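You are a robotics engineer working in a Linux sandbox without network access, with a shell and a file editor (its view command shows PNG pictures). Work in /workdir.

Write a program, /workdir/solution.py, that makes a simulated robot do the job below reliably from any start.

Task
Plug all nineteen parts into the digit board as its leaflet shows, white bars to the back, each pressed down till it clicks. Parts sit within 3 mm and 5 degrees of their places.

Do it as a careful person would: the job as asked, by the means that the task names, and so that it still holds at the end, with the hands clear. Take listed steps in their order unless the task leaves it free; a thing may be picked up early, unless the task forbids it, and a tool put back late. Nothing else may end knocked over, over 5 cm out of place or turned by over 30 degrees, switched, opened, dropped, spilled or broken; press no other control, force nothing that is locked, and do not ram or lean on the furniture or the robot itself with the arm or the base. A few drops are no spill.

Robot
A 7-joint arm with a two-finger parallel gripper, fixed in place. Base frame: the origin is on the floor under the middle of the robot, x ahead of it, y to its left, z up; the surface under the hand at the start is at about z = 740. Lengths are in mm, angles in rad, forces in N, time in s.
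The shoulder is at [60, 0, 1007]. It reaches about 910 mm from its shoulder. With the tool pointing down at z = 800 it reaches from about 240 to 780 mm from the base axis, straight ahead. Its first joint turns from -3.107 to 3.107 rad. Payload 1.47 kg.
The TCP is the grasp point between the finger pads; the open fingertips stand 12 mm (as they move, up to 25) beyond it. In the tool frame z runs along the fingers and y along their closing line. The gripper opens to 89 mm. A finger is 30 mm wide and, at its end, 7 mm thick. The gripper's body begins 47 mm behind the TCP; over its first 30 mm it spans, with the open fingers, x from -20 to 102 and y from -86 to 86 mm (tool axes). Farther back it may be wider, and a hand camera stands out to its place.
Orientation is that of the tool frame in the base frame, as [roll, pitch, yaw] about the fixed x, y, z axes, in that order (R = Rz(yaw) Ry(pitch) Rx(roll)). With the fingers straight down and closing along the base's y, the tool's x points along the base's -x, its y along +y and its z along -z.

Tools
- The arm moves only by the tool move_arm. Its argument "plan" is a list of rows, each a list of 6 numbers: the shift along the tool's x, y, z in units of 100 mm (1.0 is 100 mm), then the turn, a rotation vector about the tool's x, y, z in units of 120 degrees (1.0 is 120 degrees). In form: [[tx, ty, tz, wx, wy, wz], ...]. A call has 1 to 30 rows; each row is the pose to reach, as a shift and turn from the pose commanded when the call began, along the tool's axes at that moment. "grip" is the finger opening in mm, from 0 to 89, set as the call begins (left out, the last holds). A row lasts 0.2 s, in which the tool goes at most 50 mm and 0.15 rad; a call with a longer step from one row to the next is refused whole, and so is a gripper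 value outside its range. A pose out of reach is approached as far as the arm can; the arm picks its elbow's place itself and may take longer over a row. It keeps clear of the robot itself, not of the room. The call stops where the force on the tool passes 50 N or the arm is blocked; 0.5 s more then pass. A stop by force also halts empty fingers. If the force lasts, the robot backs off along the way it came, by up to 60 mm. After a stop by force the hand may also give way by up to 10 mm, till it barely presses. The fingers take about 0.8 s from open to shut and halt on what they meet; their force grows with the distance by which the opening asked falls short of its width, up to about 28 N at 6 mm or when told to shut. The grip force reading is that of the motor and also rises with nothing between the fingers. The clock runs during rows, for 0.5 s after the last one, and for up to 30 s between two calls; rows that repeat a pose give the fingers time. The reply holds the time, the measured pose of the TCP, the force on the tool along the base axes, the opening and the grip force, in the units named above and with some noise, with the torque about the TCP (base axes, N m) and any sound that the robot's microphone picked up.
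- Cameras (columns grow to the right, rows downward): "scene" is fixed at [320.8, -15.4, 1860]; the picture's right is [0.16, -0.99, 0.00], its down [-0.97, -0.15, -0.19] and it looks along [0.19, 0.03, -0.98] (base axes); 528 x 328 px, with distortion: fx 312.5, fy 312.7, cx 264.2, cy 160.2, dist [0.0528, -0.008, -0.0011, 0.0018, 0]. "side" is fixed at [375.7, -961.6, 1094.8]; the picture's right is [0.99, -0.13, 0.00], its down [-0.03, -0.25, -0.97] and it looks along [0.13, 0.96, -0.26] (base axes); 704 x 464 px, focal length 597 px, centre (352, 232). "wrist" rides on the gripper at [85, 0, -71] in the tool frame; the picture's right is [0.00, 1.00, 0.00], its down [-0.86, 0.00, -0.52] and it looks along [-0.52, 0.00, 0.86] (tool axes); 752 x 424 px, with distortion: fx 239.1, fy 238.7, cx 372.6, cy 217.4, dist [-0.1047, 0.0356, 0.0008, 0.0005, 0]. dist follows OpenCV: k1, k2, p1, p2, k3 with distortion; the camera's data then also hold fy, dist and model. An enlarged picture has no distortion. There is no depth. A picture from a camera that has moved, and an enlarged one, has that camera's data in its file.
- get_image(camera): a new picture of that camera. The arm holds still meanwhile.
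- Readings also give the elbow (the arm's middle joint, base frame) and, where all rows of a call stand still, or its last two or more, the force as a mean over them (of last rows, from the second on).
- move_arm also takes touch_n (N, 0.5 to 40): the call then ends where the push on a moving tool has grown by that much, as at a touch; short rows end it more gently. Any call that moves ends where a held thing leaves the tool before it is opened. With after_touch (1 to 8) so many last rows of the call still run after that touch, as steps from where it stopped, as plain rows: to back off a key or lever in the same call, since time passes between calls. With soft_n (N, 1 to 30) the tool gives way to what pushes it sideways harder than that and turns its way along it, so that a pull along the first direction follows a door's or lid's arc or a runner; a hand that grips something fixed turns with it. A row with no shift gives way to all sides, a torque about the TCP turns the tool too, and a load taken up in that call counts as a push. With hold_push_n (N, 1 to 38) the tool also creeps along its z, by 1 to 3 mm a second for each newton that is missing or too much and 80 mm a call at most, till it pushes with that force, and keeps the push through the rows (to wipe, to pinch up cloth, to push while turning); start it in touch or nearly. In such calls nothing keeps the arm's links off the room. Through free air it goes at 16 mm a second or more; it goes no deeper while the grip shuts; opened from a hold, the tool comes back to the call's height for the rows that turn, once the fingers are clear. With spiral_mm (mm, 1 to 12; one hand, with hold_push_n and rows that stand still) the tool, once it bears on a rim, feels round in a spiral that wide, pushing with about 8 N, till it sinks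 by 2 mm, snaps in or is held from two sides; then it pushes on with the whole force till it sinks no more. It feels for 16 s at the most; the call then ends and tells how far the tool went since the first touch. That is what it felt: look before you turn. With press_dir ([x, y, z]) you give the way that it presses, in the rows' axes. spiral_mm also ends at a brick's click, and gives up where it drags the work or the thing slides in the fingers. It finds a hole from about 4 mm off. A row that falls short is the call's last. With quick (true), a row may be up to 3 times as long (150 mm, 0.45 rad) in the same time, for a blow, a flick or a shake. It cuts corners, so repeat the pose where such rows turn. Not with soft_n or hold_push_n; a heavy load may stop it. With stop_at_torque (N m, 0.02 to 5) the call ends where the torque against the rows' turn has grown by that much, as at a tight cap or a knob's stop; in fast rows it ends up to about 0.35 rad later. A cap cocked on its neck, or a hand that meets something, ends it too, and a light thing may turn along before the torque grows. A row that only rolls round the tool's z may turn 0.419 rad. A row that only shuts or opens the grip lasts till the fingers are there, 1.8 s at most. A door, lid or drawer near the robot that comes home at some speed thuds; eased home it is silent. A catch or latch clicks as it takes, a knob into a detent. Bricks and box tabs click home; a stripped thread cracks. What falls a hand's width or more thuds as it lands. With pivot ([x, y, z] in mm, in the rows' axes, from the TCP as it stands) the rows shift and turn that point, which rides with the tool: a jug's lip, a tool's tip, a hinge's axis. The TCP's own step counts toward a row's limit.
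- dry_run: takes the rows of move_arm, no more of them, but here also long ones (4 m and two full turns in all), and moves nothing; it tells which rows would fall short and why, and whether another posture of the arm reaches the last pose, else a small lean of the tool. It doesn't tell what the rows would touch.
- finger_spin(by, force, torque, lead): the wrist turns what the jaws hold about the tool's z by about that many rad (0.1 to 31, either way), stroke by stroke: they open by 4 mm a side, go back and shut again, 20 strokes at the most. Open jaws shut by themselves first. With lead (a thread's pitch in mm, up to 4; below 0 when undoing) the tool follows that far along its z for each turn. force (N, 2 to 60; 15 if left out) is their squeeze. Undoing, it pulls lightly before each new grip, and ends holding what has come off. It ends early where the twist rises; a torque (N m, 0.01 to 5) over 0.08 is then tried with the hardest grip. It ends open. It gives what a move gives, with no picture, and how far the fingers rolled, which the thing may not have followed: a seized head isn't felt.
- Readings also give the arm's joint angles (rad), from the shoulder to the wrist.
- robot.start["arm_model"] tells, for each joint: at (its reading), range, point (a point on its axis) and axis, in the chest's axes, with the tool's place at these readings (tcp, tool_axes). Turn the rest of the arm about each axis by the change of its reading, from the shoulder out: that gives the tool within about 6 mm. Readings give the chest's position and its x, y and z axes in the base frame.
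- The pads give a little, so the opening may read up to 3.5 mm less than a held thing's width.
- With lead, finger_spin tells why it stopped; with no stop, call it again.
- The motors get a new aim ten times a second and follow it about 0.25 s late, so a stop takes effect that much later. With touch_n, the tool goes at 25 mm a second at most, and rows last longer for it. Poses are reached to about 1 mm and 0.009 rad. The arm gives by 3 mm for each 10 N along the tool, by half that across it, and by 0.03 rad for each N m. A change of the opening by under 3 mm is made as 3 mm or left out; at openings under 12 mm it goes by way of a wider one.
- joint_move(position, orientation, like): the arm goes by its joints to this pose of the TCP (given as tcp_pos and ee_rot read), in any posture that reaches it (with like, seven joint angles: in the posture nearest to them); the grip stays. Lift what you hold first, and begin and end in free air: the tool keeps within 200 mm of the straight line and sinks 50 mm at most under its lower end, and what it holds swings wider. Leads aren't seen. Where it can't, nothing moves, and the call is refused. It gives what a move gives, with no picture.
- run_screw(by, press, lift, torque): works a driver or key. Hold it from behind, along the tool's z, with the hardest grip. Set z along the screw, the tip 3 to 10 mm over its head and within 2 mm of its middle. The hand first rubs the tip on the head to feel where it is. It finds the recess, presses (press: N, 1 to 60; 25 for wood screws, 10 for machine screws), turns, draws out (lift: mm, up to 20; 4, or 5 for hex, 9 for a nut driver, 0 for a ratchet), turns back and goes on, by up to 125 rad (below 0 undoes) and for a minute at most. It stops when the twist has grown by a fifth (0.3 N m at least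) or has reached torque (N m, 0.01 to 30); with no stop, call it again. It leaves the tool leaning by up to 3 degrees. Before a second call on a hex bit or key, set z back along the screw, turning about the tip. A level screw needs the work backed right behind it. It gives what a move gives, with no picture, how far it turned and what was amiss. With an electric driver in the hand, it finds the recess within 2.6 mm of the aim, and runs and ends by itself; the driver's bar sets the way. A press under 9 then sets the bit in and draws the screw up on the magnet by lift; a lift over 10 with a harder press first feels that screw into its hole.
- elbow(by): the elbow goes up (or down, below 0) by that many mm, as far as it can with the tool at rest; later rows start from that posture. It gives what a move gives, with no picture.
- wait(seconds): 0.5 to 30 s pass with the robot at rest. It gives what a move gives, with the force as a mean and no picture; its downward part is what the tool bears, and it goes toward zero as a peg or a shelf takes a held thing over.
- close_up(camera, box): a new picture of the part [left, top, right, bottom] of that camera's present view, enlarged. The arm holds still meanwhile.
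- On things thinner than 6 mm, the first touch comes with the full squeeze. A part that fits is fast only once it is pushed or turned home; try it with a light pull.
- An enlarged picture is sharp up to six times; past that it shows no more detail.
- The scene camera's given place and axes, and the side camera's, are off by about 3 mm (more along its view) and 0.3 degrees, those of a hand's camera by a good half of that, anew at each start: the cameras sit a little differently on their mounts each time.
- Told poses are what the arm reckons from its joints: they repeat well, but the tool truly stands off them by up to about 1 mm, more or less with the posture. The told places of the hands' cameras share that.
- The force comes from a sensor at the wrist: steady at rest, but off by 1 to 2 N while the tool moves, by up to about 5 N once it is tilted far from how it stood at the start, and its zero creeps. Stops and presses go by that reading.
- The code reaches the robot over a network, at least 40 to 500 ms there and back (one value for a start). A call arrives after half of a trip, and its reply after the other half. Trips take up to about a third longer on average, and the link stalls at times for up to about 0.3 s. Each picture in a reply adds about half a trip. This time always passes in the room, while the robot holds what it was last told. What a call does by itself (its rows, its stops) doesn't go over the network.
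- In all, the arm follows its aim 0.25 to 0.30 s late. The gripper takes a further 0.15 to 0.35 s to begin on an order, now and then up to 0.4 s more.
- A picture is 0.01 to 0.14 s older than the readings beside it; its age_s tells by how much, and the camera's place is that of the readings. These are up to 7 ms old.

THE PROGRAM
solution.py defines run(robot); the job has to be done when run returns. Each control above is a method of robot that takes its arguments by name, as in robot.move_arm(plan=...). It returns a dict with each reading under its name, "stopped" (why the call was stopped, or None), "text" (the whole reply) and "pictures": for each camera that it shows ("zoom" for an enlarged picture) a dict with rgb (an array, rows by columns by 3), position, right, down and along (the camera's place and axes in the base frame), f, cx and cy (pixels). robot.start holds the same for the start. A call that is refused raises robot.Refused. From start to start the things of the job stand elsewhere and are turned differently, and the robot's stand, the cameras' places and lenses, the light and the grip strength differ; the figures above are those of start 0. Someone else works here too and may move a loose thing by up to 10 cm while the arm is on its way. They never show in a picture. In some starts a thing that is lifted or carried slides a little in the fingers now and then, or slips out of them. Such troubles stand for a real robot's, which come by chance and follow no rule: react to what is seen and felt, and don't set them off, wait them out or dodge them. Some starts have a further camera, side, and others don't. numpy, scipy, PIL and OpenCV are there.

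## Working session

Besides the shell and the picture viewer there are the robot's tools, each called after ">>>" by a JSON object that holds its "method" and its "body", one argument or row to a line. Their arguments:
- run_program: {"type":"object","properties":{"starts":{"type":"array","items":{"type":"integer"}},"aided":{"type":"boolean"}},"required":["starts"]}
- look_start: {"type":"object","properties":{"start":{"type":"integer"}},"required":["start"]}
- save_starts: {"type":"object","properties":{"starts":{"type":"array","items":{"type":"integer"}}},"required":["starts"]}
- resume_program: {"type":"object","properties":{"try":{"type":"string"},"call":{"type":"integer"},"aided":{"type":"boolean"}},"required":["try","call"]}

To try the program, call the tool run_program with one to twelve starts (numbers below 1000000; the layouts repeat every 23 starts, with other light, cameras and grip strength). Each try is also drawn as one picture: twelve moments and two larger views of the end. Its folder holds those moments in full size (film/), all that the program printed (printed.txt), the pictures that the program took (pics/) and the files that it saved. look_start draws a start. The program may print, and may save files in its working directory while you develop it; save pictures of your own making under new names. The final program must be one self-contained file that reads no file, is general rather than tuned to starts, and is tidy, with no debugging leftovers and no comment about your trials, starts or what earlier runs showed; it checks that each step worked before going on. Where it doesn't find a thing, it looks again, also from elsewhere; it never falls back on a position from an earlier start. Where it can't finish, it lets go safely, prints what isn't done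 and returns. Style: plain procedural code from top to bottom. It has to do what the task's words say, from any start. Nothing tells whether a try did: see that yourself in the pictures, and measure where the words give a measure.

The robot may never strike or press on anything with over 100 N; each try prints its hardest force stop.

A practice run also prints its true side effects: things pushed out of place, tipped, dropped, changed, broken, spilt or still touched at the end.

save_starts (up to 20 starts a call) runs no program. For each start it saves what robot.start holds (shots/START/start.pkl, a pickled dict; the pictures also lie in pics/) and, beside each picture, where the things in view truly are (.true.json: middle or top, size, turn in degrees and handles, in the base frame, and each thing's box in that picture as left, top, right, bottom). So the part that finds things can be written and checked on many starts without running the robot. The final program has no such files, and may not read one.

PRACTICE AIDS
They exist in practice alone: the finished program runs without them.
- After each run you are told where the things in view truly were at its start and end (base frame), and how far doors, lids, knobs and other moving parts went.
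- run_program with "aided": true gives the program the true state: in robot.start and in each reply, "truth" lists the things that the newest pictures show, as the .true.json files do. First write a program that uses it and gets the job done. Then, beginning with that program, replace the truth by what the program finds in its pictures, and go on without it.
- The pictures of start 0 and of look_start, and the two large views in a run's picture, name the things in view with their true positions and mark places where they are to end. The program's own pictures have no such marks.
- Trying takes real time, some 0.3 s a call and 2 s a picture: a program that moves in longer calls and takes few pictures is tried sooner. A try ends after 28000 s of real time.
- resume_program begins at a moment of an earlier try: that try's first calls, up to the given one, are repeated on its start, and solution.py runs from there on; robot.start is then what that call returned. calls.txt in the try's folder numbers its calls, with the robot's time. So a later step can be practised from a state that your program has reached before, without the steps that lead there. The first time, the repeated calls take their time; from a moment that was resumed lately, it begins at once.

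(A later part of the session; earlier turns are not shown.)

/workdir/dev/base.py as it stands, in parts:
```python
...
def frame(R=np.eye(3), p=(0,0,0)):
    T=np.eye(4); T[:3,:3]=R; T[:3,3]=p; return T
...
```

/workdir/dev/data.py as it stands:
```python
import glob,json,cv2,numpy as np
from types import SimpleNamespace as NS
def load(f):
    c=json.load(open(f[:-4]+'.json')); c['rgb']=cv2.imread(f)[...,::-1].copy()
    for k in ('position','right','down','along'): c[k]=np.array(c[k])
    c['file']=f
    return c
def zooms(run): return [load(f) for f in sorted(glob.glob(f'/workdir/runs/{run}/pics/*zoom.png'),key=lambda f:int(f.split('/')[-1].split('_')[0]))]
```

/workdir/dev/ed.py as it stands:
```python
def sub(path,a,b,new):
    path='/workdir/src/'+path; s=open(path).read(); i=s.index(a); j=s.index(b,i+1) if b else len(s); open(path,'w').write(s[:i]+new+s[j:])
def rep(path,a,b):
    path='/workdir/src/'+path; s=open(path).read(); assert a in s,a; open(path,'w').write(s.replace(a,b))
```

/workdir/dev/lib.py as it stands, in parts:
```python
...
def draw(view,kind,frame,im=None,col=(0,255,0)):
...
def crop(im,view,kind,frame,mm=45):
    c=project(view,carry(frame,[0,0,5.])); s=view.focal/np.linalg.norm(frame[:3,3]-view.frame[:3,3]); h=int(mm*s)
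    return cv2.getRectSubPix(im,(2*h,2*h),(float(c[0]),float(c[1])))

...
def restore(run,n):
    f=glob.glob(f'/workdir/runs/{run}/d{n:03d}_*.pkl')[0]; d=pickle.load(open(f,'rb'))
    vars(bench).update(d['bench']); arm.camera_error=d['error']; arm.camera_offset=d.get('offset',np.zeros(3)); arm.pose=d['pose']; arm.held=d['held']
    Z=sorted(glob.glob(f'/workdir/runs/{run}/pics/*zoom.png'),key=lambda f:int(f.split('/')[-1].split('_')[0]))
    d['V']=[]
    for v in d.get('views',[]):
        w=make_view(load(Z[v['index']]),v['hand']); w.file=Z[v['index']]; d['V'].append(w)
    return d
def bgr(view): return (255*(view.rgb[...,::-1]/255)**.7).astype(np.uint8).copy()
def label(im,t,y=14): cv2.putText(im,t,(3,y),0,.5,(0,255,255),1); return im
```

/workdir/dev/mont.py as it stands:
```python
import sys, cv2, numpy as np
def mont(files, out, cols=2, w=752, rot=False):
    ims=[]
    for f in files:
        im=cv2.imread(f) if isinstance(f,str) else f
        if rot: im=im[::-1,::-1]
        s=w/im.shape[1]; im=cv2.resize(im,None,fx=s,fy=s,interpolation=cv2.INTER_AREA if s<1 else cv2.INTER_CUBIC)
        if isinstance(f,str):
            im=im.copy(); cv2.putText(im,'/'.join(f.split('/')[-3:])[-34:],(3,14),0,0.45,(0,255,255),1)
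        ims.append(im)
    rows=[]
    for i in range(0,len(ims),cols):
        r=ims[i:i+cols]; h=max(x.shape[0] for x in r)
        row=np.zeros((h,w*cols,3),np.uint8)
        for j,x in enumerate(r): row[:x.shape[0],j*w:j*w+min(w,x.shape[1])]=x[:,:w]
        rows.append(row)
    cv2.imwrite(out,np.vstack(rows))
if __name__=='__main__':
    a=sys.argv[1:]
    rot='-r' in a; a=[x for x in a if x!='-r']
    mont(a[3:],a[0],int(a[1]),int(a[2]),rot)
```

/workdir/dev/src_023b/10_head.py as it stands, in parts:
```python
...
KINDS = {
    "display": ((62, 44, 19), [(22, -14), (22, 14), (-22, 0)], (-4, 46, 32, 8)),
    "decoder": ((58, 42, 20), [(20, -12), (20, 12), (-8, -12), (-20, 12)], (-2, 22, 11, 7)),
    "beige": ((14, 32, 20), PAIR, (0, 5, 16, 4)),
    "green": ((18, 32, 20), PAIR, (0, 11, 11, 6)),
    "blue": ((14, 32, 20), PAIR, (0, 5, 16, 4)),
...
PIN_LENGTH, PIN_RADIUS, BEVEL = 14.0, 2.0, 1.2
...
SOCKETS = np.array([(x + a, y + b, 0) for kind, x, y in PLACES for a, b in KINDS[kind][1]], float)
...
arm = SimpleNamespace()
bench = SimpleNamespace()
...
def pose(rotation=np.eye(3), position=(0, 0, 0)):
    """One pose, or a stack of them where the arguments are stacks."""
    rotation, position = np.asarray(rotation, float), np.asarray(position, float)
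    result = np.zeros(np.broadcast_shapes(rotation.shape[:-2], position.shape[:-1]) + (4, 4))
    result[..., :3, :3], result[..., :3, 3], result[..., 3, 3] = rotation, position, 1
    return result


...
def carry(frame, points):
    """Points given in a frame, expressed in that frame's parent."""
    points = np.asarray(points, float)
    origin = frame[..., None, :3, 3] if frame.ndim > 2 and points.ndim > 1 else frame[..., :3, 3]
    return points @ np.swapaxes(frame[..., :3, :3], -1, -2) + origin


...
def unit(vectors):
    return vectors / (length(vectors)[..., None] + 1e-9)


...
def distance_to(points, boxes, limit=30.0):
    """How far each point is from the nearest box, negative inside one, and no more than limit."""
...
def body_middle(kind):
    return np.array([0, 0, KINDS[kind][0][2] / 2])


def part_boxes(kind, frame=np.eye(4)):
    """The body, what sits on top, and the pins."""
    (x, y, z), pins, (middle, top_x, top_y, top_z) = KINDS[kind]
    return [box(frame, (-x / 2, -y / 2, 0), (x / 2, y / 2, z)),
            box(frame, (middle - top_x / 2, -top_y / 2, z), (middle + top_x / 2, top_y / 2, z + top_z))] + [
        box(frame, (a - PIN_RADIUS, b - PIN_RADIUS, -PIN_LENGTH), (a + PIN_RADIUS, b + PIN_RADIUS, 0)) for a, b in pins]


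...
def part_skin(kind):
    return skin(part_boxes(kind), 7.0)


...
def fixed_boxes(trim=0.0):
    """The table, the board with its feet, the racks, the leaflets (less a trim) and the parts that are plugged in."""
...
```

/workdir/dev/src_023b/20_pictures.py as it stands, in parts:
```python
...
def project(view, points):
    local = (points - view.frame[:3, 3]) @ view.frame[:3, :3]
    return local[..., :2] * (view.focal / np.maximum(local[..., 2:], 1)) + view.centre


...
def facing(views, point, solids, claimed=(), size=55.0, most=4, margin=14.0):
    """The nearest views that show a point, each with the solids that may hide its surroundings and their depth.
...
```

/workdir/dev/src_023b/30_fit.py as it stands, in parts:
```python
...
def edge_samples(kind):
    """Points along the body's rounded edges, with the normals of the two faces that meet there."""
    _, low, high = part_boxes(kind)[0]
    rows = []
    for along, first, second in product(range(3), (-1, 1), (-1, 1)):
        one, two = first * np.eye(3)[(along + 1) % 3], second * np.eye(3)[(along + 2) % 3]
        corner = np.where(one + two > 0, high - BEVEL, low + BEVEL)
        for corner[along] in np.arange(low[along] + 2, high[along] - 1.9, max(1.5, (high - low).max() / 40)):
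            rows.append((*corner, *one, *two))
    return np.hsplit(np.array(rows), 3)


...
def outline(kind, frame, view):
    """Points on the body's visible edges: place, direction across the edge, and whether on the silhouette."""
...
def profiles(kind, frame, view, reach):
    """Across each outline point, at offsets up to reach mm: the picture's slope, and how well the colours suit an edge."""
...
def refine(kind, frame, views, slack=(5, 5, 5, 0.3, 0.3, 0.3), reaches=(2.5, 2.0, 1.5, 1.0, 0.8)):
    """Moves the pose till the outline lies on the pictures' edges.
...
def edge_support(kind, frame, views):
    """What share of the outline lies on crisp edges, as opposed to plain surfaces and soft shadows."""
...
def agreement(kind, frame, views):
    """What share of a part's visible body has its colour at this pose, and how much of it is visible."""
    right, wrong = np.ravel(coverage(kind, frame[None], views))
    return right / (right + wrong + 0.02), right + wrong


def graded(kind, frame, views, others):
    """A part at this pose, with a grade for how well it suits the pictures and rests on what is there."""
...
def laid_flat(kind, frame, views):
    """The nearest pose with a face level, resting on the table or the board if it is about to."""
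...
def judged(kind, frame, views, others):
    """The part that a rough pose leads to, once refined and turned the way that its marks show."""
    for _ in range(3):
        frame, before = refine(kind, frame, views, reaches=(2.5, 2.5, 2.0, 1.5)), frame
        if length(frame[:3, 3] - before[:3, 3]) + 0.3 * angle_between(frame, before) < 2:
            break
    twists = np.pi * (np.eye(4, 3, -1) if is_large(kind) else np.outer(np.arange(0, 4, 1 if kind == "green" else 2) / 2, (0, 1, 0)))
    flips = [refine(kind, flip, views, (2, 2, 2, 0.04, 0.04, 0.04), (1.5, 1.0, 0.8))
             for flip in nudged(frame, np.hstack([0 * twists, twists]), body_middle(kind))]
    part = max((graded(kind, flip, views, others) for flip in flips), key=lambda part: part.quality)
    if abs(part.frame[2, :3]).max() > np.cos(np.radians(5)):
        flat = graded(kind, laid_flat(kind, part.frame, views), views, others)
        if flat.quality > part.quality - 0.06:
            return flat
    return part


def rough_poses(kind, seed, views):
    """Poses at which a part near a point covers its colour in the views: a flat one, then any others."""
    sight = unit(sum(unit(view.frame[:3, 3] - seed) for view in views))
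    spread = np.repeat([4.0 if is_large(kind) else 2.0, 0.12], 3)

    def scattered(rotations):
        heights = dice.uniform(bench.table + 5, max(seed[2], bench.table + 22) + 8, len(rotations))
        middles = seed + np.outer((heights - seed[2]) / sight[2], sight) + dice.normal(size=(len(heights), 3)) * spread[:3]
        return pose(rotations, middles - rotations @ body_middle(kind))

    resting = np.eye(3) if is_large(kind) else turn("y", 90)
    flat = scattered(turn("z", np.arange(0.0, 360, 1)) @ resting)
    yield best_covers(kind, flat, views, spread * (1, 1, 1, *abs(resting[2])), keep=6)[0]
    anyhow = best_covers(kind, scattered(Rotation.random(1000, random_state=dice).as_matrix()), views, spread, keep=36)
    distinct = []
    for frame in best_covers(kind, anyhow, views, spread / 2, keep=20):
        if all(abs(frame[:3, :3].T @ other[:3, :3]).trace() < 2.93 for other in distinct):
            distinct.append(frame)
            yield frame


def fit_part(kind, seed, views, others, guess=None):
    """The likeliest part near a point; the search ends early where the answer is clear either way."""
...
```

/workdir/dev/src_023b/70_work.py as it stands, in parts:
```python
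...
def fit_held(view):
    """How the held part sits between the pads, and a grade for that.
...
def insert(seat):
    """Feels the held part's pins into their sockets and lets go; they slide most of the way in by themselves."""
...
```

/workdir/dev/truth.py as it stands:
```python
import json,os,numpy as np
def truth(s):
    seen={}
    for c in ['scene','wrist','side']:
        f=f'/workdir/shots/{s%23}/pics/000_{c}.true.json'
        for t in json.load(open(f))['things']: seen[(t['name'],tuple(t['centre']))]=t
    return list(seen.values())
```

```bash
cd /workdir; sed -n '/== red/,$p' runs/023_start22/printed.txt | grep -v -E "SHORT|REFUSED" | sed -E 's/ +/ /g; s/\[ /[/g; s/ \]/]/g; s/ sockets \[0. 0.\]//' | awk '/^ touch 6/{printf " T%s", $6; next} /^ held/{printf " |%s %s %s %s", $2,$3,$4,$5; next} {printf "\n%s", $0}' | cut -c1-420 | head -80; cat dev/v1.py
```

```text
== red [72. 22.] t=1269.2 call 719 pic 137 wall 2045
 close d92 2v red [392. -432. 748.] q2.04 -> [392. -431.9 746.1] q2.25 up[1. 0.06 -0.03]
 plan d93 plug cost 4.8 (3.7) w30 o39.0 lean 42/50 over 7.6  |d94 [1.22 0.06 -0.11] T6.02] |d95 [0. 0.16 0.26] T5.77] |d96 [-0.37 0.6 0.25] T5.33] |d97 [0.66 -0.24 0.13] T5.7] |d98 [-0.61 -0.46 0.26] T5.76] |d99 [0.36 0.58 0.13] T5.85] |d100 [-0.64 -0.4 -2.39] T5.44] |d101 [0.33 -0.05 0.57] T5.63]
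Trying again with the red part: the pins don't find the sockets.
 touch 3 off [-0.19 -0.31 1.09] [-0.1, 1.0, 0.3]
 close d102 2v red [390. -183. 748.] q2.05 -> [390.2 -183.7 746.8] q2.21 up[0.99 -0.11 -0.01]
 plan d103 plug cost 5.4 (4.2) w30 o39.0 lean 41/50 over 7.6  |d104 [0.25 0.47 0.09] T6.47] |d105 [-0.13 0.18 0.17] T6.15] |d106 [0.24 0.1 0.09] T6.23] |d107 [-0.13 -0.07 0.11] T6.31] |d108 [0.07 0.14 0.12] T6.58] |d109 [-0.33 -0.3 0.06] |d110 [0.5 -0.2 -0.16] T6.1] |d111 [0.02 0.2 0.04] T6.36]
Trying again with the red part: the pins don't find the sockets.
 touch 3 off [-0.07 0.05 0.69] [0.0, 0.8, 0.0]
 close d112 2v red [390. -182. 748.] q2.05 -> [390.7 -181.8 747.] q2.19 up[0.99 -0.11 0.]
 plan d113 plug cost 8.5 (4.7) w30 o39.0 lean 60/30 over 3.1  |d114 [-0.17 -0.26 0.19] T8.34] |d115 [1.65 -0.21 0.92] T10.48] |d116 [-0.74 0.06 -0.18] T10.39] |d117 [-0.3 0.17 -0.21] T10.4] |d118 [-0.2 -0.34 0.16] T10.11] |d119 [0. 0.07 -0.21] T10.26] |d120 [-0.15 0.25 0.4] T10.39] |d121 [-0.07 0.21 -0.41] T10.43]
Trying again with the red part: the pins don't find the sockets.
 touch 3 off [0.22 0.37 0.82] [-0.6, -0.2, 0.5]
 close d122 2v red [376. 32. 748.] q2.05 -> [375.6 31.7 747.5] q2.07 up[0.99 0.11 -0.02]
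 plan d123 plug cost 4.9 (3.7) w30 o39.0 lean 42/50 over 7.6  |d124 [-1.99 0.1 0.58] T5.29] |d125 [1.44 -0.23 -0.11] T4.37] |d126 [-0.36 -0.2 0.32] T5.16] |d127 [0.46 0.41 0.15] T5.64] |d128 [-0.2 -0.05 0.27] T5.82] |d129 [0.34 0.09 0.12] T5.6] |d130 [-0.2 -0.23 0.22] T5.09] |d131 [0.44 0.29 -0.09] T5.76]
Trying again with the red part: the pins don't find the sockets.
 touch 3 off [-0.01 -0.27 1.22] [-0.4, -0.1, 0.0]
 close d132 2v red [376. 107. 748.] q2.05 -> [376.2 105.8 746.2] q2.18 up[1. -0.04 0.03]
 plan d133 plug cost 6.8 (3.5) w30 o39.0 lean 63/25 over 1.0  |d134 [1.26 -0.18 1.69] T9.34] |d135 [-0.84 -0.06 -0.45] T9.58] |d136 [0.97 -0.11 0.53] T11.58] |d137 [0.6 0.87 0.04] |d138 [-1.37 -0.6 0.22]
 touch 2.5 off [-0.1 -0.32 5.1] [-0.5, 0.5, 0.2]
 press 25 -0.3 [-4.8, 0.5, 24.2] 18.4 True
== black [-72. 22.] t=1646.8 call 984 pic 189 wall 2688
 close d139 2v black [406. -65. 746.] q2.01 -> [405.9 -65. 745.8] q2.16 up[-1. -0.02 -0.01]
 plan d140 plug cost 6.5 (3.1) w30 o39.0 lean 30/60 over 7.7 
Trying again with the black part: a pose is out of reach.
 trace [391. -145. 845.]
 close d141 2v black [390. -137. 747.] q2.05 -> [389.9 -138.2 747.] q2.22 up[-1. -0. 0.]
 plan d142 plug cost 5.3 (2.1) w30 o39.0 lean 30/60 over 6.4 
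Trying again with the black part: a pose is out of reach.
 close d143 2v black [347. -193. 747.] q2.05 -> [346.4 -193.7 747.1] q2.11 up[-1. -0.08 0.04]
 plan d144 plug cost 6.2 (3.0) w30 o39.0 lean 28/60 over 5.9 
Trying again with the black part: a pose is out of reach.
 touch 3 off [0.48 -0.48 1.83] [-0.5, -0.2, 0.0]
 close d145 2v black [347. -194. 749.] q2.05 -> [346.9 -194.1 745.9] q2.13 up[-1. 0.01 0.1]
 plan d146 plug cost 5.4 (3.2) w30 o39.0 lean 64/20 over 0.0  |d147 [0.64 0.06 0.74] T10.07] |d148 [-0.34 -7.31 0.26] T10.76] |d149 [-0.21 -2.74 0.19] T10.94] |d150 [-0.09 -0.73 0.34] T11.19] |d151 [-2.94 -1.75 0.98] T11.97] |d152 [0.05 -0.31 -0.19] T12.16] |d153 [0.4 -0.14 0.39] T12.32] |d154 [0.01 -0.11 0.21] T12.66]
Trying again with the black part: the pins don't find the sockets.
 touch 3 off [0.03 -0.39 0.2] [-0.3, 0.4, -0.3]
 close d155 2v black [391. 1. 760.] q2.05 -> [377.7 -3.4 748.4] q2.02 up[-0.99 -0.11 -0.06]
 close d156 3v black [378. -3. 748.] q2.02 -> [376.5 -2.8 746.1] q2.04 up[-1. -0.09 0.02]
 close d157 4v black [376. -3. 746.] q2.04 -> [376.5 -2.7 746.3] q2.12 up[-1. -0.08 0.01]
 plan d158 plug cost 10.1 (4.7) w30 o39.0 lean 50/40 over 5.4 
 trace [493. -68. 852.] |d159 [0.07 0.34 0.95] T5.62] |d160 [0.11 -0.16 0.42] T6.57] |d161 [-2.92 2.83 0.42] T7.39] |d162 [0.05 -6.32 0.06] T7.05] |d163 [-0.11 -2.34 -0.31] T7.01] |d164 [0.03 -0.35 0.38] T7.07] |d165 [-0.07 -1.36 -0.18] T7.17] |d166 [0.04 0.25 0.12] T7.06]
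Trying again with the black part: the pins don't find the sockets.
 touch 3 off [0.87 -0.26 2.34] [0.0, 0.0, 0.0]
 close d167 2v black [391. 2. 749.] q2.05 -> [384.3 0.5 747.] q2.01 up[1. -0. 0.]
 close d168 3v black [384. 1. 747.] q2.01 -> [383.9 0.4 746.5] q2.06 up[0.99 0.1 0.]
 plan d169 plug cost 15.5 (10.1) w30 o39.0 lean 50/40 over 5.4  |d170 [-1.84 -0.25 0.63] T7.47] |d171 [2.33 -0.14 0.72] T5.61] |d172 [0.08 5.64 -0.07] T7.76] |d173 [3.09 2.47 0.54] T7.54] |d174 [-0.15 -1.6 -0.08] T7.47] |d175 [-0.04 -0.04 0.13] T6.95] |d176 [2.32 1.38 0.46] T7.46] |d177 [0.32 4.14 -0.45] T7.25]
Trying again with the black part: the pins don't find the sockets.
 touch 3 off [0.2 -0.44 3.73] [-0.6, 0.2, 0.4]
 close d178 2v black [391. -148. 753.] q2.05 -> [378.9 -149.8 747.] q2.15 up[-1. -0. -0.]
 plan d179 plug cost 5.7 (2.5) w30 o39.0 lean 30/60 over 6.4 
Trying again with the black part: a pose is out of reach.
 trace [555. -217. 869.]
 trace [366. -158. 844.]
 touch 3 off [-0.36 0.33 0.09] [-0.7, 0.1, 0.0]
 close d180 2v black [374. -151. 747.] q2.05 -> [373. -151.9 746.4] q2.16 up[-1. -0.03 -0.05]
 plan d181 plug cost 6.6 (3.1) w30 o39.0 lean 33/60 over 7.7 
Trying again with the black part: a pose is out of reach.
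 trace [367. -157. 845.]
 touch 3 off [0.11 0.19 0.07] [-0.5, 0.2, 0.0]
 close d182 2v black [374. -151. 747.] q2.05 -> [374.6 -150.9 746.4] q2.16 up[-1. -0.02 -0.07]
 plan d183 plug cost 7.4 (3.8) w30 o39.0 lean 64/30 over 4.0  |d184 [0.48 -0.02 -1.] T9.35] |d185 [0.17 4.09 0.56] T9.55] |d186 [-0.02 3.14 0.11] T9.31] |d187 [2.84 0.58 -0.92] T9.18] |d188 [0.02 0.23 0.17] T9.18] |d189 [2.84 -0.31 -1.02] T8.85] |d190 [0.02 0.7 0.2] T9.25] |d191 [-2.85 -0.98 0.77] T9.05]
Trying again with the black part: the pins don't find the sockets.
 close d192 2v black [390. -73. 747.] q2.05 -> [397.5 -71.8 746.9] q2.07 up[1. -0.02 -0.06]
 plan d193 plug cost 16.2 (12.8) w30 o39.0 lean 34/60 over 7.7 
Trying again with the black part: a pose is out of reach.
 touch 3 off [-0.07 0.14 1.09] [-0.3, 0.4, -0.4]
 close d194 2v black [391. -77. 748.] q2.05 -> [390.9 -78.4 745.5] q2.19 up[1. -0. 0.06]
 plan d195 plug cost 6.2 (3.4) w30 o39.0 lean 62/25 over 1.0  |d196 [1.57 -0.16 1.23] |d197 [0.57 0.13 -2.55]
 touch 2.5 off [-0.2 -0.06 5.] [-0.3, 0.2, -0.2]
 press 25 -0.0 [-4.3, 0.8, 24.7] 18.4 True
== check 19
END 19 {'calls': 1110, 'pics': 261, 'n': 197, 't': 2339.4, 'seated': np.float64(812.000024147109)} {'viewpoints': 10, 'travel': 23, 'photograph': 6, 'find_board': 2, 'read_survey': 36, 'read_close_ups': 43, 'plan_move': 248, 'plan_drag': 13, 'measure_held': 42} wall 3815.76504445076 rss 541
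from lib import *
ims=[]
for a in sys.argv[1:]:
    run,ns=a.split(':')
    for n in ns.split(','):
        d=restore(run,int(n))
        for v in d['V']:
            im=bgr(v)
            ims.append(label(im,f'{run} d{n}'))
W=3 if len(ims)>4 else 2
ims=[cv2.resize(i,(752*2//W*1,424*2//W)) for i in ims]
while len(ims)%W: ims.append(ims[0]*0)
cv2.imwrite('/tmp/o.png',np.vstack([np.hstack(ims[i:i+W]) for i in range(0,len(ims),W)]))
```

```bash
cd /workdir/dev; cat > v6.py <<'EOF'
# held pictures with model overlay: RUN:n,n
from lib import *
ims=[]
for a in sys.argv[1:]:
    run,ns=a.split(':')
    for n in ns.split(','):
        d=restore(run,int(n)); v=d['V'][0]; h=arm.held; f=arm.pose@h.frame
        raw=bgr(v); im=draw(v,h.kind,f)
        for p in project(v,carry(bench.board,SOCKETS)): cv2.drawMarker(im,tuple(p.round().astype(int)),(0,255,255),0,7)
        c=lambda i:cv2.resize(crop(i,v,h.kind,f,38),(310,310))
        ims.append(np.vstack([label(c(raw),f'{run[4:]} d{n}'),c(im)]))
W=min(5,len(ims))
while len(ims)%W: ims.append(ims[0]*0)
cv2.imwrite('/tmp/o.png',np.vstack([np.hstack(ims[i:i+W]) for i in range(0,len(ims),W)]))
EOF
python3 v6.py 023_start22:94,95,104,114,116,124,134,138,147,196
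```

```text
(no output)
```

View /tmp/o.png

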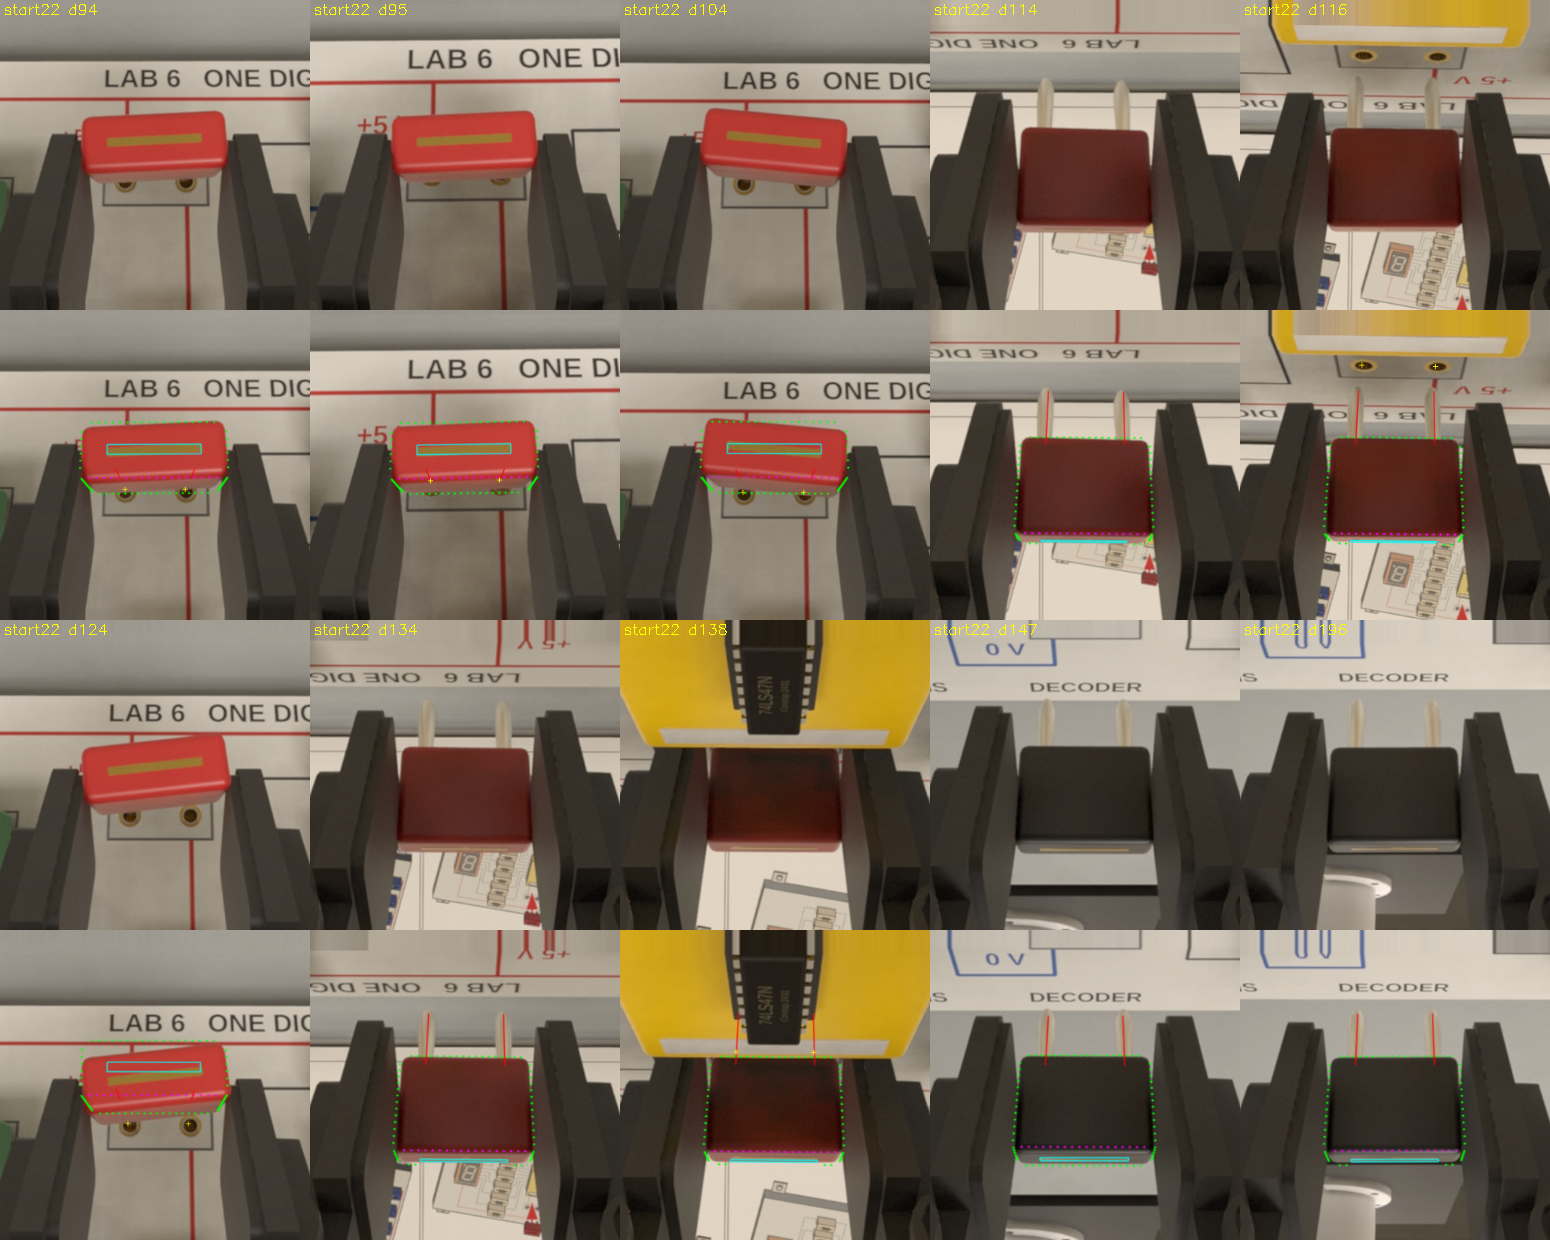

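```bash
cd /workdir; grep -h "close d" runs/023_*/printed.txt | python3 -c "
import sys,re,collections,numpy as np
D=collections.defaultdict(list)
for l in sys.stdin:
    m=re.search(r'v (\w+) .*up\[([^\]]*)\]',l)
    if m:
        u=np.abs(np.array(m[2].split(),float)); D[m[1]].append(round(np.degrees(np.arcsin(min(1,np.hypot(*np.sort(u)[:2]))))))
for k,v in D.items(): print(k,sorted(collections.Counter(v).items()))
"; cd dev; cat > t.py <<'EOF'
from lib import *
for run,ns in (('023_start22',(92,102,112,122,132,145,182,194)),('023_start16',(146,156)),('023_start7',(204,))):
  for n in ns:
    d=restore(run,n); part=d['part']; V=d['V']
    near=facing(V,d['point'],fixed_boxes()); p=fit_part(part.kind,d['point'],near,[],part.frame)
    fl=laid_flat(p.kind,p.frame,near); axis=np.abs(fl[2,:3]).round()
    fr=refine(p.kind,fl,near,np.r_[2,2,2,np.where(axis,.05,1e-4)],(1.5,1,.8))
    g=lambda f:np.round([graded(p.kind,f,near,[]).quality,agreement(p.kind,f,near)[0],edge_support(p.kind,f,near),carry(f,part_skin(p.kind))[:,2].min()-bench.table],2)
    print(n,p.kind,p.frame[2,:3],g(p.frame),'flat',g(fl),'free h',g(fr),carry(fr,body_middle(p.kind))-p.middle,round(bench.table,1))
EOF
OMP_NUM_THREADS=1 python3 t.py
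```

```text
display [(0, 12), (1, 1), (2, 1)]
decoder [(0, 5), (2, 1)]
beige [(0, 64), (1, 2), (2, 2), (3, 4), (4, 3), (5, 1), (6, 1), (8, 1), (9, 2), (18, 1), (19, 1), (31, 2), (32, 2), (38, 1), (51, 1)]
green [(0, 41), (2, 1), (3, 2), (4, 1), (6, 1), (18, 1)]
blue [(0, 42), (2, 1), (3, 1), (4, 1), (19, 1), (20, 1), (31, 1), (35, 1), (38, 1)]
red [(0, 2), (3, 1), (4, 2), (6, 5), (7, 1), (8, 1)]
black [(0, 10), (1, 1), (2, 1), (3, 2), (4, 2), (5, 9), (6, 5), (7, 5), (8, 1), (12, 1), (14, 1), (47, 2), (48, 1)]
92 red [ 1.    0.06 -0.03] [ 2.25  0.98  0.92 -2.15] flat [ 2.18  0.98  0.84 -0.  ] free h [ 2.18  0.98  0.84 -0.25] [-0.   0.3  0.7] 741.0
102 red [ 0.99 -0.11 -0.01] [ 2.21  0.96  0.89 -1.87] flat [ 2.2   0.97  0.87 -0.  ] free h [ 2.2   0.97  0.88 -0.21] [ 0.02 -0.01 -0.03] 741.0
112 red [ 0.99 -0.11  0.  ] [ 2.19  0.96  0.87 -1.6 ] flat [ 2.19  0.97  0.86 -0.  ] free h [ 2.2   0.97  0.87 -0.21] [-0.05  0.02 -0.2 ] 741.0
122 red [ 0.99  0.11 -0.02] [ 2.07  0.95  0.76 -1.38] flat [ 2.02  0.94  0.71 -0.  ] free h [ 2.01  0.94  0.71 -0.01] [-0.1  -0.05 -0.5 ] 741.0
132 red [ 1.   -0.04  0.03] [ 2.18  0.95  0.87 -1.73] flat [ 2.11  0.96  0.79 -0.  ] free h [ 2.17  0.96  0.85 -0.32] [ 0.07 -0.17  0.45] 741.0
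145 black [-1.    0.01  0.1 ] [ 2.13  0.97  0.84 -2.29] flat [ 2.01  0.95  0.69 -0.  ] free h [ 2.08  0.96  0.76 -0.49] [-0.08 -0.08  0.62] 741.0
182 black [-1.   -0.02 -0.07] [ 2.16  0.97  0.82 -1.78] flat [ 2.07  0.97  0.74 -0.  ] free h [ 2.07  0.97  0.74 -0.28] [-0.15 -0.18  0.36] 741.0
194 black [ 1.   -0.    0.06] [ 2.19  0.99  0.87 -2.25] flat [ 2.08  0.98  0.74 -0.  ] free h [ 2.22  0.99  0.88 -1.38] [-0.05  0.26  0.17] 741.0
146 black [-1.    0.08 -0.01] [ 2.21  0.98  0.88 -2.2 ] flat [ 2.13  0.97  0.8  -0.  ] free h [ 2.17  0.98  0.82 -1.93] [-0.21 -0.04 -0.99] 740.1
156 black [ 0.99  0.1  -0.02] [ 2.01  0.96  0.68 -0.41] flat [1.93 0.96 0.61 0.  ] free h [1.96 0.97 0.63 0.26] [-0.05  0.24 -0.99] 740.1
204 black [ 0.99 -0.11  0.  ] [ 2.17  0.98  0.86 -1.71] flat [ 2.15  0.98  0.83 -0.  ] free h [ 2.13  0.98  0.81 -0.84] [-0.01  0.07 -0.8 ] 740.6
```

```bash
cd /workdir/dev; cat > t.py <<'EOF'
from lib import *
ims=[]
for run,ns in (('023_start22',(92,122,132,182)),('023_start16',(146,))):
  for n in ns:
    d=restore(run,n); part=d['part']; V=d['V']
    near=facing(V,d['point'],fixed_boxes()); p=fit_part(part.kind,d['point'],near,[],part.frame)
    fl=laid_flat(p.kind,p.frame,near)
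    col=[]
    for v in near[:2]:
        c=lambda i:cv2.resize(crop(i,v,p.kind,fl,27),(310,310),interpolation=cv2.INTER_CUBIC)
        raw=c(bgr(v)); im=raw.copy(); cc=project(v,carry(fl,[0,0,5.])); h=int(27*v.focal/np.linalg.norm(fl[:3,3]-v.frame[:3,3]))
        pts,ac,outer=outline(p.kind,fl,v)
        for q,o in zip((project(v,carry(fl,pts))-cc)*310/(2*h)+154.5,outer): cv2.circle(im,tuple((q*16).round().astype(int)),14,(0,255,0) if o else (255,0,255),-1,cv2.LINE_AA,4)
        col+=[raw,im]
    ims.append(np.vstack(col))
cv2.imwrite('/tmp/o.png',np.hstack(ims))
EOF
OMP_NUM_THREADS=1 python3 t.py
```

```text
(no output)
```

View /tmp/o.png

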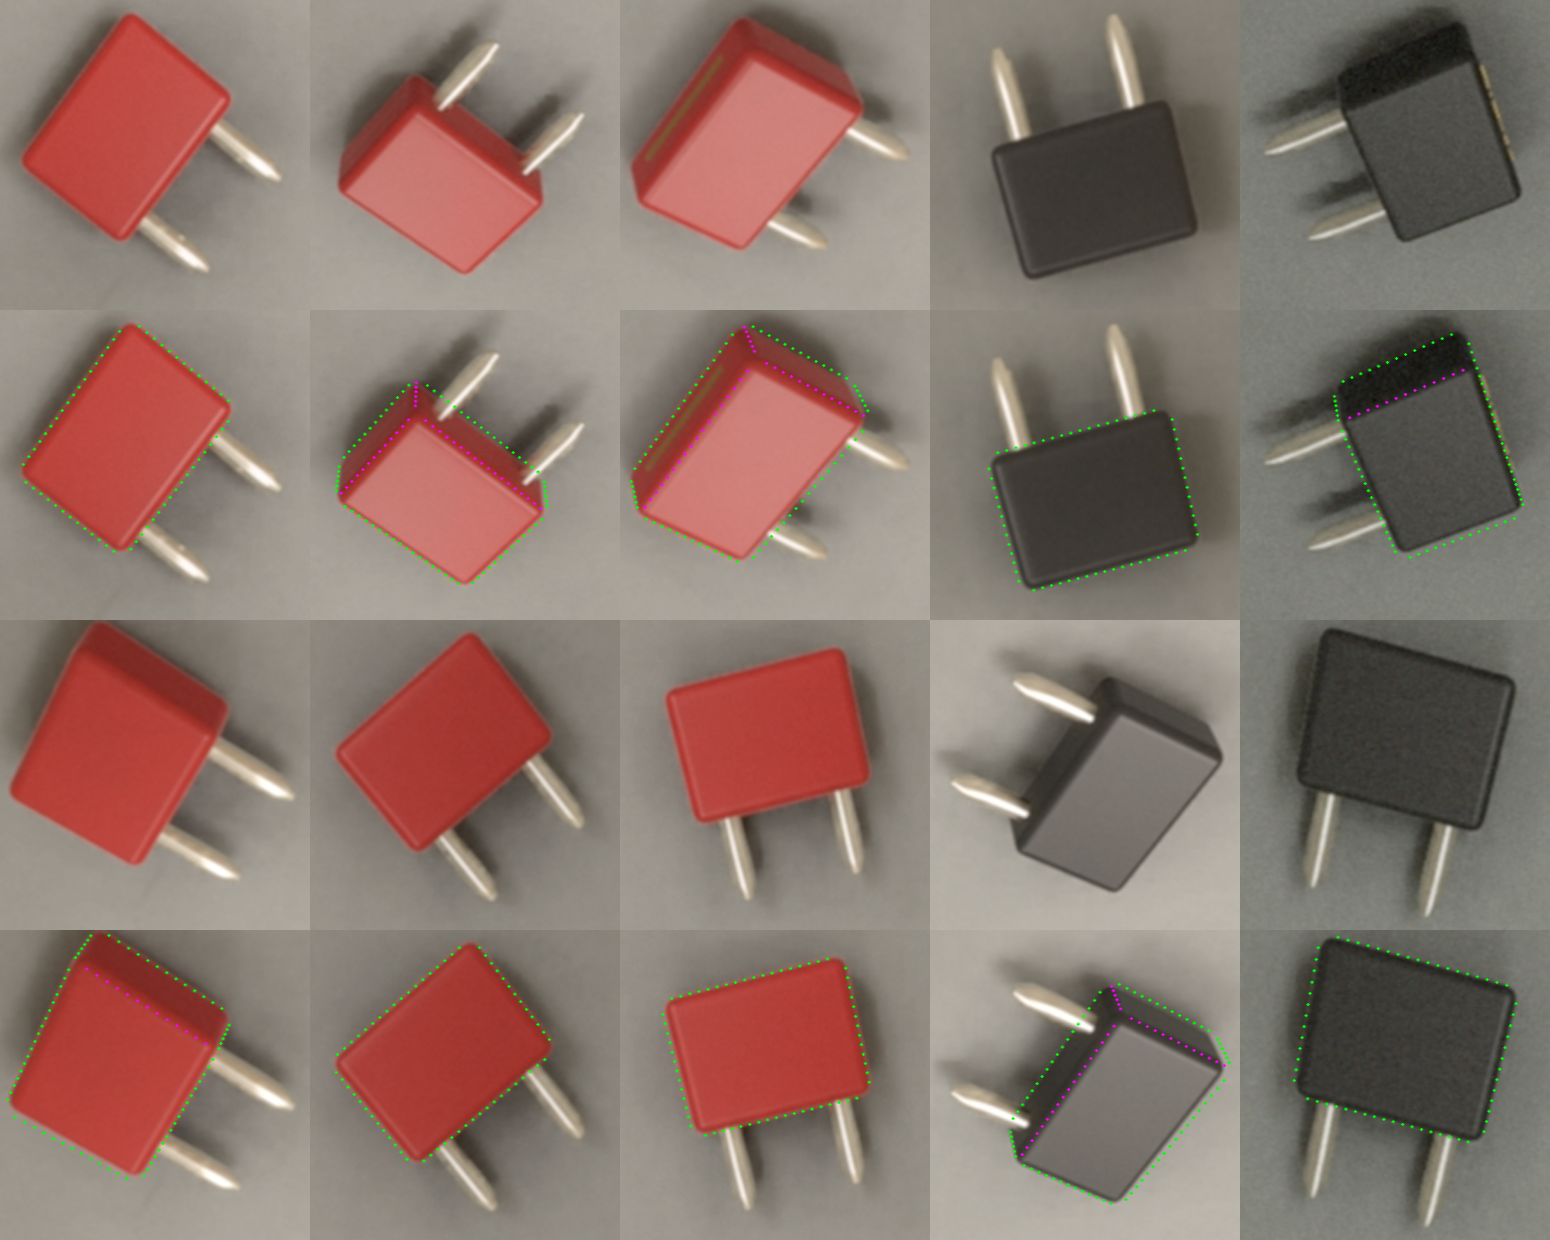

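```bash
cd /workdir/dev; cat > c6.py <<'EOF'
from lib import *
import re,collections
from multiprocessing import Pool
jobs=[]; cnt=collections.Counter()
for run in sorted(glob.glob('/workdir/runs/023_*')):
    c=collections.Counter()
    for l in open(run+'/printed.txt'):
        m=re.search(r'close d(\d+) 2v (\w+) .*-> \[([^\]]*)\] q(\S+) up\[([^\]]*)\]',l)
        if m and float(m[4])>2 and np.abs(np.array(m[5].split(),float)).max()>0.985 and c[m[2]]<3:
            c[m[2]]+=1; jobs.append((run.split('/')[-1],int(m[1]),m[2],np.array(m[3].split(),float)))
def job(j):
    run,n,kind,mid=j
    d=restore(run,n); V=d['V']; near=facing(V,mid,fixed_boxes()); p=fit_part(kind,mid,near,[],d['part'].frame if d['part'].kind==kind else None)
    out=[]
    for rim in (0,0.15,0.3,0.45):
        for v in near: v.rim=rim
        fl=laid_flat(kind,p.frame,near); fr=refine(kind,refine(kind,fl,near,reaches=(1.5,1,.8)),near,reaches=(1,.8,.8))
        out.append([np.degrees(np.arccos(np.abs(fr[2,:3]).max())),carry(fr,body_middle(kind))[2]-carry(fl,body_middle(kind))[2],edge_support(kind,fl,near),edge_support(kind,fr,near)])
    return kind,out
with Pool(2) as p: R=p.map(job,jobs)
for k in KINDS:
    a=np.array([o for kind,o in R if kind==k])
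    if len(a): print(k,len(a)); print(a.mean(0).T)
EOF
OMP_NUM_THREADS=1 python3 c6.py
```

```text
display 9
[[ 1.56  1.39  1.44  1.65]
 [-0.78 -0.38  0.06  0.53]
 [ 0.88  0.9   0.91  0.9 ]
 [ 0.91  0.92  0.9   0.88]]
decoder 6
[[1.2  1.21 1.17 1.25]
 [0.11 0.44 0.79 1.18]
 [0.92 0.93 0.92 0.9 ]
 [0.93 0.93 0.92 0.89]]
beige 18
[[1.52 2.29 3.11 3.57]
 [0.01 0.5  0.95 1.29]
 [0.86 0.85 0.83 0.73]
 [0.86 0.86 0.83 0.71]]
green 18
[[ 1.91  2.08  2.3   2.42]
 [-0.08  0.29  0.68  1.1 ]
 [ 0.89  0.9   0.88  0.83]
 [ 0.9   0.9   0.89  0.84]]
blue 18
[[2.17 2.24 2.05 2.05]
 [0.06 0.41 0.78 1.08]
 [0.88 0.88 0.85 0.76]
 [0.88 0.88 0.86 0.77]]
black 13
[[ 3.7   3.31  3.36  3.47]
 [-0.84 -0.42 -0.08  0.26]
 [ 0.76  0.8   0.81  0.84]
 [ 0.81  0.84  0.85  0.86]]
red 10
[[ 4.02  2.94  2.75  3.41]
 [-0.21 -0.03  0.2   0.6 ]
 [ 0.83  0.85  0.86  0.86]
 [ 0.85  0.88  0.89  0.89]]
```

```bash
cd /workdir/dev; sed -n '1,/^def job/p' c6.py | head -n -1 > c7.py; cat >> c7.py <<'EOF'
def job(j):
    run,n,kind,mid=j
    d=restore(run,n); V=d['V']; near=facing(V,mid,fixed_boxes()); p=fit_part(kind,mid,near,[],d['part'].frame if d['part'].kind==kind else None)
    fl=laid_flat(kind,p.frame,near); rows=[];rhs=[];W=[]; middle=body_middle(kind); axis=np.abs(fl[2,:3]).round()
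    for view in near:
        points, across, outer, offsets, slope, suits = profiles(kind, fl, view, 1.0); index=np.arange(len(points))
        best = np.argmax((slope * suits * np.exp(-(offsets / 1.2) ** 2))[:, 1:-1], 1) + 1
        a, b, c = slope[index, best - 1], slope[index, best], slope[index, best + 1]
        found = offsets[best] + (offsets[1] - offsets[0]) * np.clip((a - c) / np.minimum(2 * (a - 2 * b + c), -1e-9), -1, 1)
        w=np.clip(b * suits[index, best] / 0.03, 0, 1) ** 2*np.where(outer,1,0.2)
        rel=(points-middle)/(np.array(KINDS[kind][0])/2)
        rows.append(np.hstack([across,(np.cross(points-middle,across)@axis)[:,None],across*rel/2,(outer*(1-np.abs(across).sum(1)))[:,None]])); rhs.append(found); W.append(w)
    A,y,w=np.vstack(rows),np.concatenate(rhs),np.concatenate(W)
    N=A.T*w@A; N[:3,:3]+=np.diag(axis*3); g=A.T@(w*y)
    S=N[4:,4:]-N[4:,:4]@np.linalg.solve(N[:4,:4],N[:4,4:]); h=g[4:]-N[4:,:4]@np.linalg.solve(N[:4,:4],g[:4])
    return kind,S,h
with Pool(2) as p: R=p.map(job,jobs)
for k in KINDS:
    a=[(S,h) for kind,S,h in R if kind==k]
    if a:
        S,h=sum(x[0] for x in a),sum(x[1] for x in a); print(k,len(a),'size+bevel',np.linalg.solve(S,h),'size only',np.linalg.solve(S[:3,:3],h[:3]))
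EOF
OMP_NUM_THREADS=1 python3 c7.py
```

```text
display 9 size+bevel [-0.19 -0.24 -0.59  0.28] size only [-0.28 -0.3  -0.75]
decoder 6 size+bevel [0.01 0.14 1.27 1.14] size only [-0.22 -0.1   0.1 ]
beige 18 size+bevel [0.49 0.01 0.14 0.27] size only [ 0.19 -0.05  0.1 ]
green 18 size+bevel [ 0.64 -0.05 -0.07  0.44] size only [ 0.18 -0.16 -0.15]
blue 18 size+bevel [ 0.97 -0.02  0.05  0.64] size only [ 0.26 -0.17 -0.05]
black 13 size+bevel [ 0.26 -0.38 -0.37  0.8 ] size only [-0.69 -0.53 -0.49]
red 10 size+bevel [ 0.85 -0.32 -0.34  1.  ] size only [-0.34 -0.52 -0.51]
```

```bash
cd /workdir/dev; cat > /tmp/e.py <<'EOF'
import sys; sys.path.insert(0,'/workdir/dev')
from ed import *
rep('30_fit.py','''    _, low, high = part_boxes(kind)[0]
    rows = []
    for along, first''','''    _, low, high = part_boxes(kind)[0]
    rows, bevel = [], BEVEL + 0.27 * (kind in ("black", "red"))
    for along, first''')
rep('30_fit.py','corner = np.where(one + two > 0, high - BEVEL, low + BEVEL)','corner = np.where(one + two > 0, high - bevel, low + bevel)')
rep('30_fit.py','''    """Points along the body's rounded edges, with the normals of the two faces that meet there."""''','''    """Points inside the body's rounded edges, with the normals of the two faces that meet there; the links are rounder."""''')
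sub('30_fit.py','    if abs(part.frame[2, :3]).max() > np.cos(np.radians(5)):','def rough_poses','''    if abs(part.frame[2, :3]).max() > np.cos(np.radians(14)):
        flat = graded(kind, laid_flat(kind, part.frame, views), views, others)
        may_lean = distance_to(carry(part.frame, part_skin(kind)), fixed_boxes()[1:] + others).min() < 3
        if flat.quality > part.quality - (0.06 if may_lean else 0.3):
            return flat
    return part


''')
EOF
python3 /tmp/e.py
cat > h9.py <<'EOF'
# held fits against the sockets: first fit of each grasp that went in at once or later
from lib import *
import re,collections
from multiprocessing import Pool
jobs=[]
for run in sorted(sum((glob.glob(f'/workdir/runs/{a}_*') for a in sys.argv[1].split(',')),[])):
    H=[]
    for l in open(run+'/printed.txt'):
        if 'plan d' in l: H=[]
        m=re.search(r'held d(\d+)',l)
        if m: H.append(int(m[1]))
        if 'press 25' in l and len(H)>1: jobs.append((run.split('/')[-1],H)); H=[]
        if l.startswith('Trying'): H=[]
def job(j):
    run,H=j; d=restore(run,H[-1]); end=arm.pose.copy(); kind=arm.held.kind
    d=restore(run,H[0]); old=arm.held.frame; prior=d['old']; arm.held.frame=prior
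    new,q=fit_held(d['V'][0])
    def err(h):
        f=end@h; tips=carry(np.linalg.inv(bench.board)@f,[(a,b,-12) for a,b in KINDS[kind][1]])
        e=tips[:,:2]-SOCKETS[cKDTree(SOCKETS[:,:2]).query(tips[:,:2])[1],:2]; e=e.mean(0)
        cam=carry(np.linalg.inv(bench.board)@end,arm.camera[:3,3])[:2]-tips[:,:2].mean(0); c=(np.linalg.inv(bench.board)@end)[:2,1]
        fw=np.array([c[1],-c[0]]); fw*=np.sign(fw@cam)
        return [e@fw,e@c]
    arm.camera=d['camera']; sight=unit(carry(np.linalg.inv(prior),arm.camera[:3,3])-body_middle(kind))
    return run,H[0],len(H),kind,np.degrees(np.arccos(sight[2])),err(prior),err(old),err(new),q
with Pool(2) as p: R=p.map(job,jobs)
pickle.dump(R,open('/tmp/h9.pkl','wb'))
for k in KINDS:
    for lo,hi in ((0,25),(25,60),(60,180)):
        a=[r for r in R if r[3]==k and lo<=r[4]<hi]
        if a:
            print(k,lo,len(a),'tries',sum(r[2]>2 for r in a),end=' ')
            for i,n in ((5,'prior'),(6,'old'),(7,'new')): e=np.array([r[i] for r in a]); print(n,e.mean(0).round(1),e.std(0).round(1),end=' ')
            print()
if len(sys.argv)>2:
    for r in R:
        if r[3] in sys.argv[2]: print(r[:4],round(r[4]),np.round(r[5],1),np.round(r[6],1),np.round(r[7],1),round(r[8],2))
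EOF
OMP_NUM_THREADS=1 python3 h9.py 023 redblack
```

```text
display 0 2 tries 0 prior [-0.7 -0.2] [0.9 0. ] old [ 0.3 -0.2] [0.6 0.5] new [-0.2 -0.4] [0.  0.4] 
display 25 4 tries 0 prior [ 0.1 -0.2] [0.4 0.3] old [0.  0.2] [0.2 0.3] new [-0.1  0.1] [0.1 0.3] 
decoder 0 1 tries 0 prior [0.8 0.3] [0. 0.] old [-0.4  0. ] [0. 0.] new [-0.4  0. ] [0. 0.] 
decoder 25 5 tries 0 prior [-0.1  0.1] [0.9 0.6] old [-0.3  0.6] [0.3 0.3] new [-0.3  0.6] [0.3 0.3] 
beige 0 40 tries 4 prior [0.3 0.2] [1.1 0.4] old [0.4 0.3] [0.8 0.4] new [0.4 0.3] [0.8 0.4] 
beige 25 1 tries 0 prior [-0.4  0.6] [0. 0.] old [0.1 0.9] [0. 0.] new [0.1 0.9] [0. 0.] 
beige 60 1 tries 0 prior [-0.   0.1] [0. 0.] old [-0.2  0.2] [0. 0.] new [-2.5  0.3] [0. 0.] 
green 0 22 tries 4 prior [0.7 0.2] [1.2 0.4] old [0.6 0.4] [0.6 0.5] new [0.6 0.4] [0.6 0.5] 
green 60 2 tries 0 prior [0.2 0.1] [0.1 0.4] old [0.5 0.1] [0.3 0.2] new [0.5 0.1] [0.3 0.2] 
blue 0 20 tries 3 prior [0.4 0.1] [0.5 0.4] old [0.  0.3] [0.6 0.3] new [0.  0.3] [0.6 0.3] 
blue 60 4 tries 1 prior [0.2 0. ] [0.4 0.4] old [0.4 0.2] [0.2 0.2] new [0.4 0.2] [0.2 0.2] 
black 0 2 tries 0 prior [0.1 0.5] [0.2 0.2] old [-0.2  0.4] [0.  0.1] new [0.6 0.4] [0.6 0.1] 
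black 60 4 tries 0 prior [0.5 0. ] [1.7 0.3] old [0.2 0.1] [0.5 0.1] new [2.2 1.1] [1.4 1.9] 
red 0 5 tries 2 prior [-0.2 -0. ] [0.9 0.3] old [-0.2 -0. ] [0.7 0.3] new [-0.5 -0. ] [1.2 0.3] 
red 60 1 tries 1 prior [0. 0.] [0. 0.] old [1.4 0.3] [0. 0.] new [2.9 0.3] [0. 0.] 
('023_start13', 99, 5, 'red') 11 [-1.   0.1] [-1.1 -0.2] [-1.3 -0.2] 1.66
('023_start13', 116, 2, 'black') 70 [0.6 0.2] [-0.1  0.1] [2.9 0.2] 1.79
('023_start16', 132, 2, 'red') 10 [-0.1  0.3] [-0.7  0.5] [-2.1  0.5] 1.39
('023_start16', 160, 2, 'black') 6 [0.2 0.7] [-0.2  0.3] [0.  0.3] 1.65
('023_start22', 134, 5, 'red') 70 [0. 0.] [1.4 0.3] [2.9 0.3] 1.56
('023_start22', 196, 2, 'black') 70 [-1.8 -0.1] [-0.2 -0. ] [-0.2 -0.1] 1.75
('023_start5', 122, 2, 'red') 6 [-1.2 -0.2] [-0.4 -0.2] [-0.2 -0.2] 1.53
('023_start5', 126, 2, 'black') 20 [-0.1  0.2] [-0.2  0.4] [1.2 0.5] 1.83
('023_start7', 128, 2, 'red') 6 [-0.2  0.1] [ 0.2 -0.1] [-0.1 -0.1] 1.47
('023_start7', 216, 2, 'black') 70 [0.2 0.4] [1. 0.] [2.7 0. ] 1.8
('023_start8', 106, 4, 'red') 17 [ 1.3 -0.4] [ 0.9 -0.1] [ 1.4 -0.2] 1.42
('023_start8', 112, 2, 'black') 75 [ 2.9 -0.4] [-0.1  0.2] [3.2 4.4] 1.42
```

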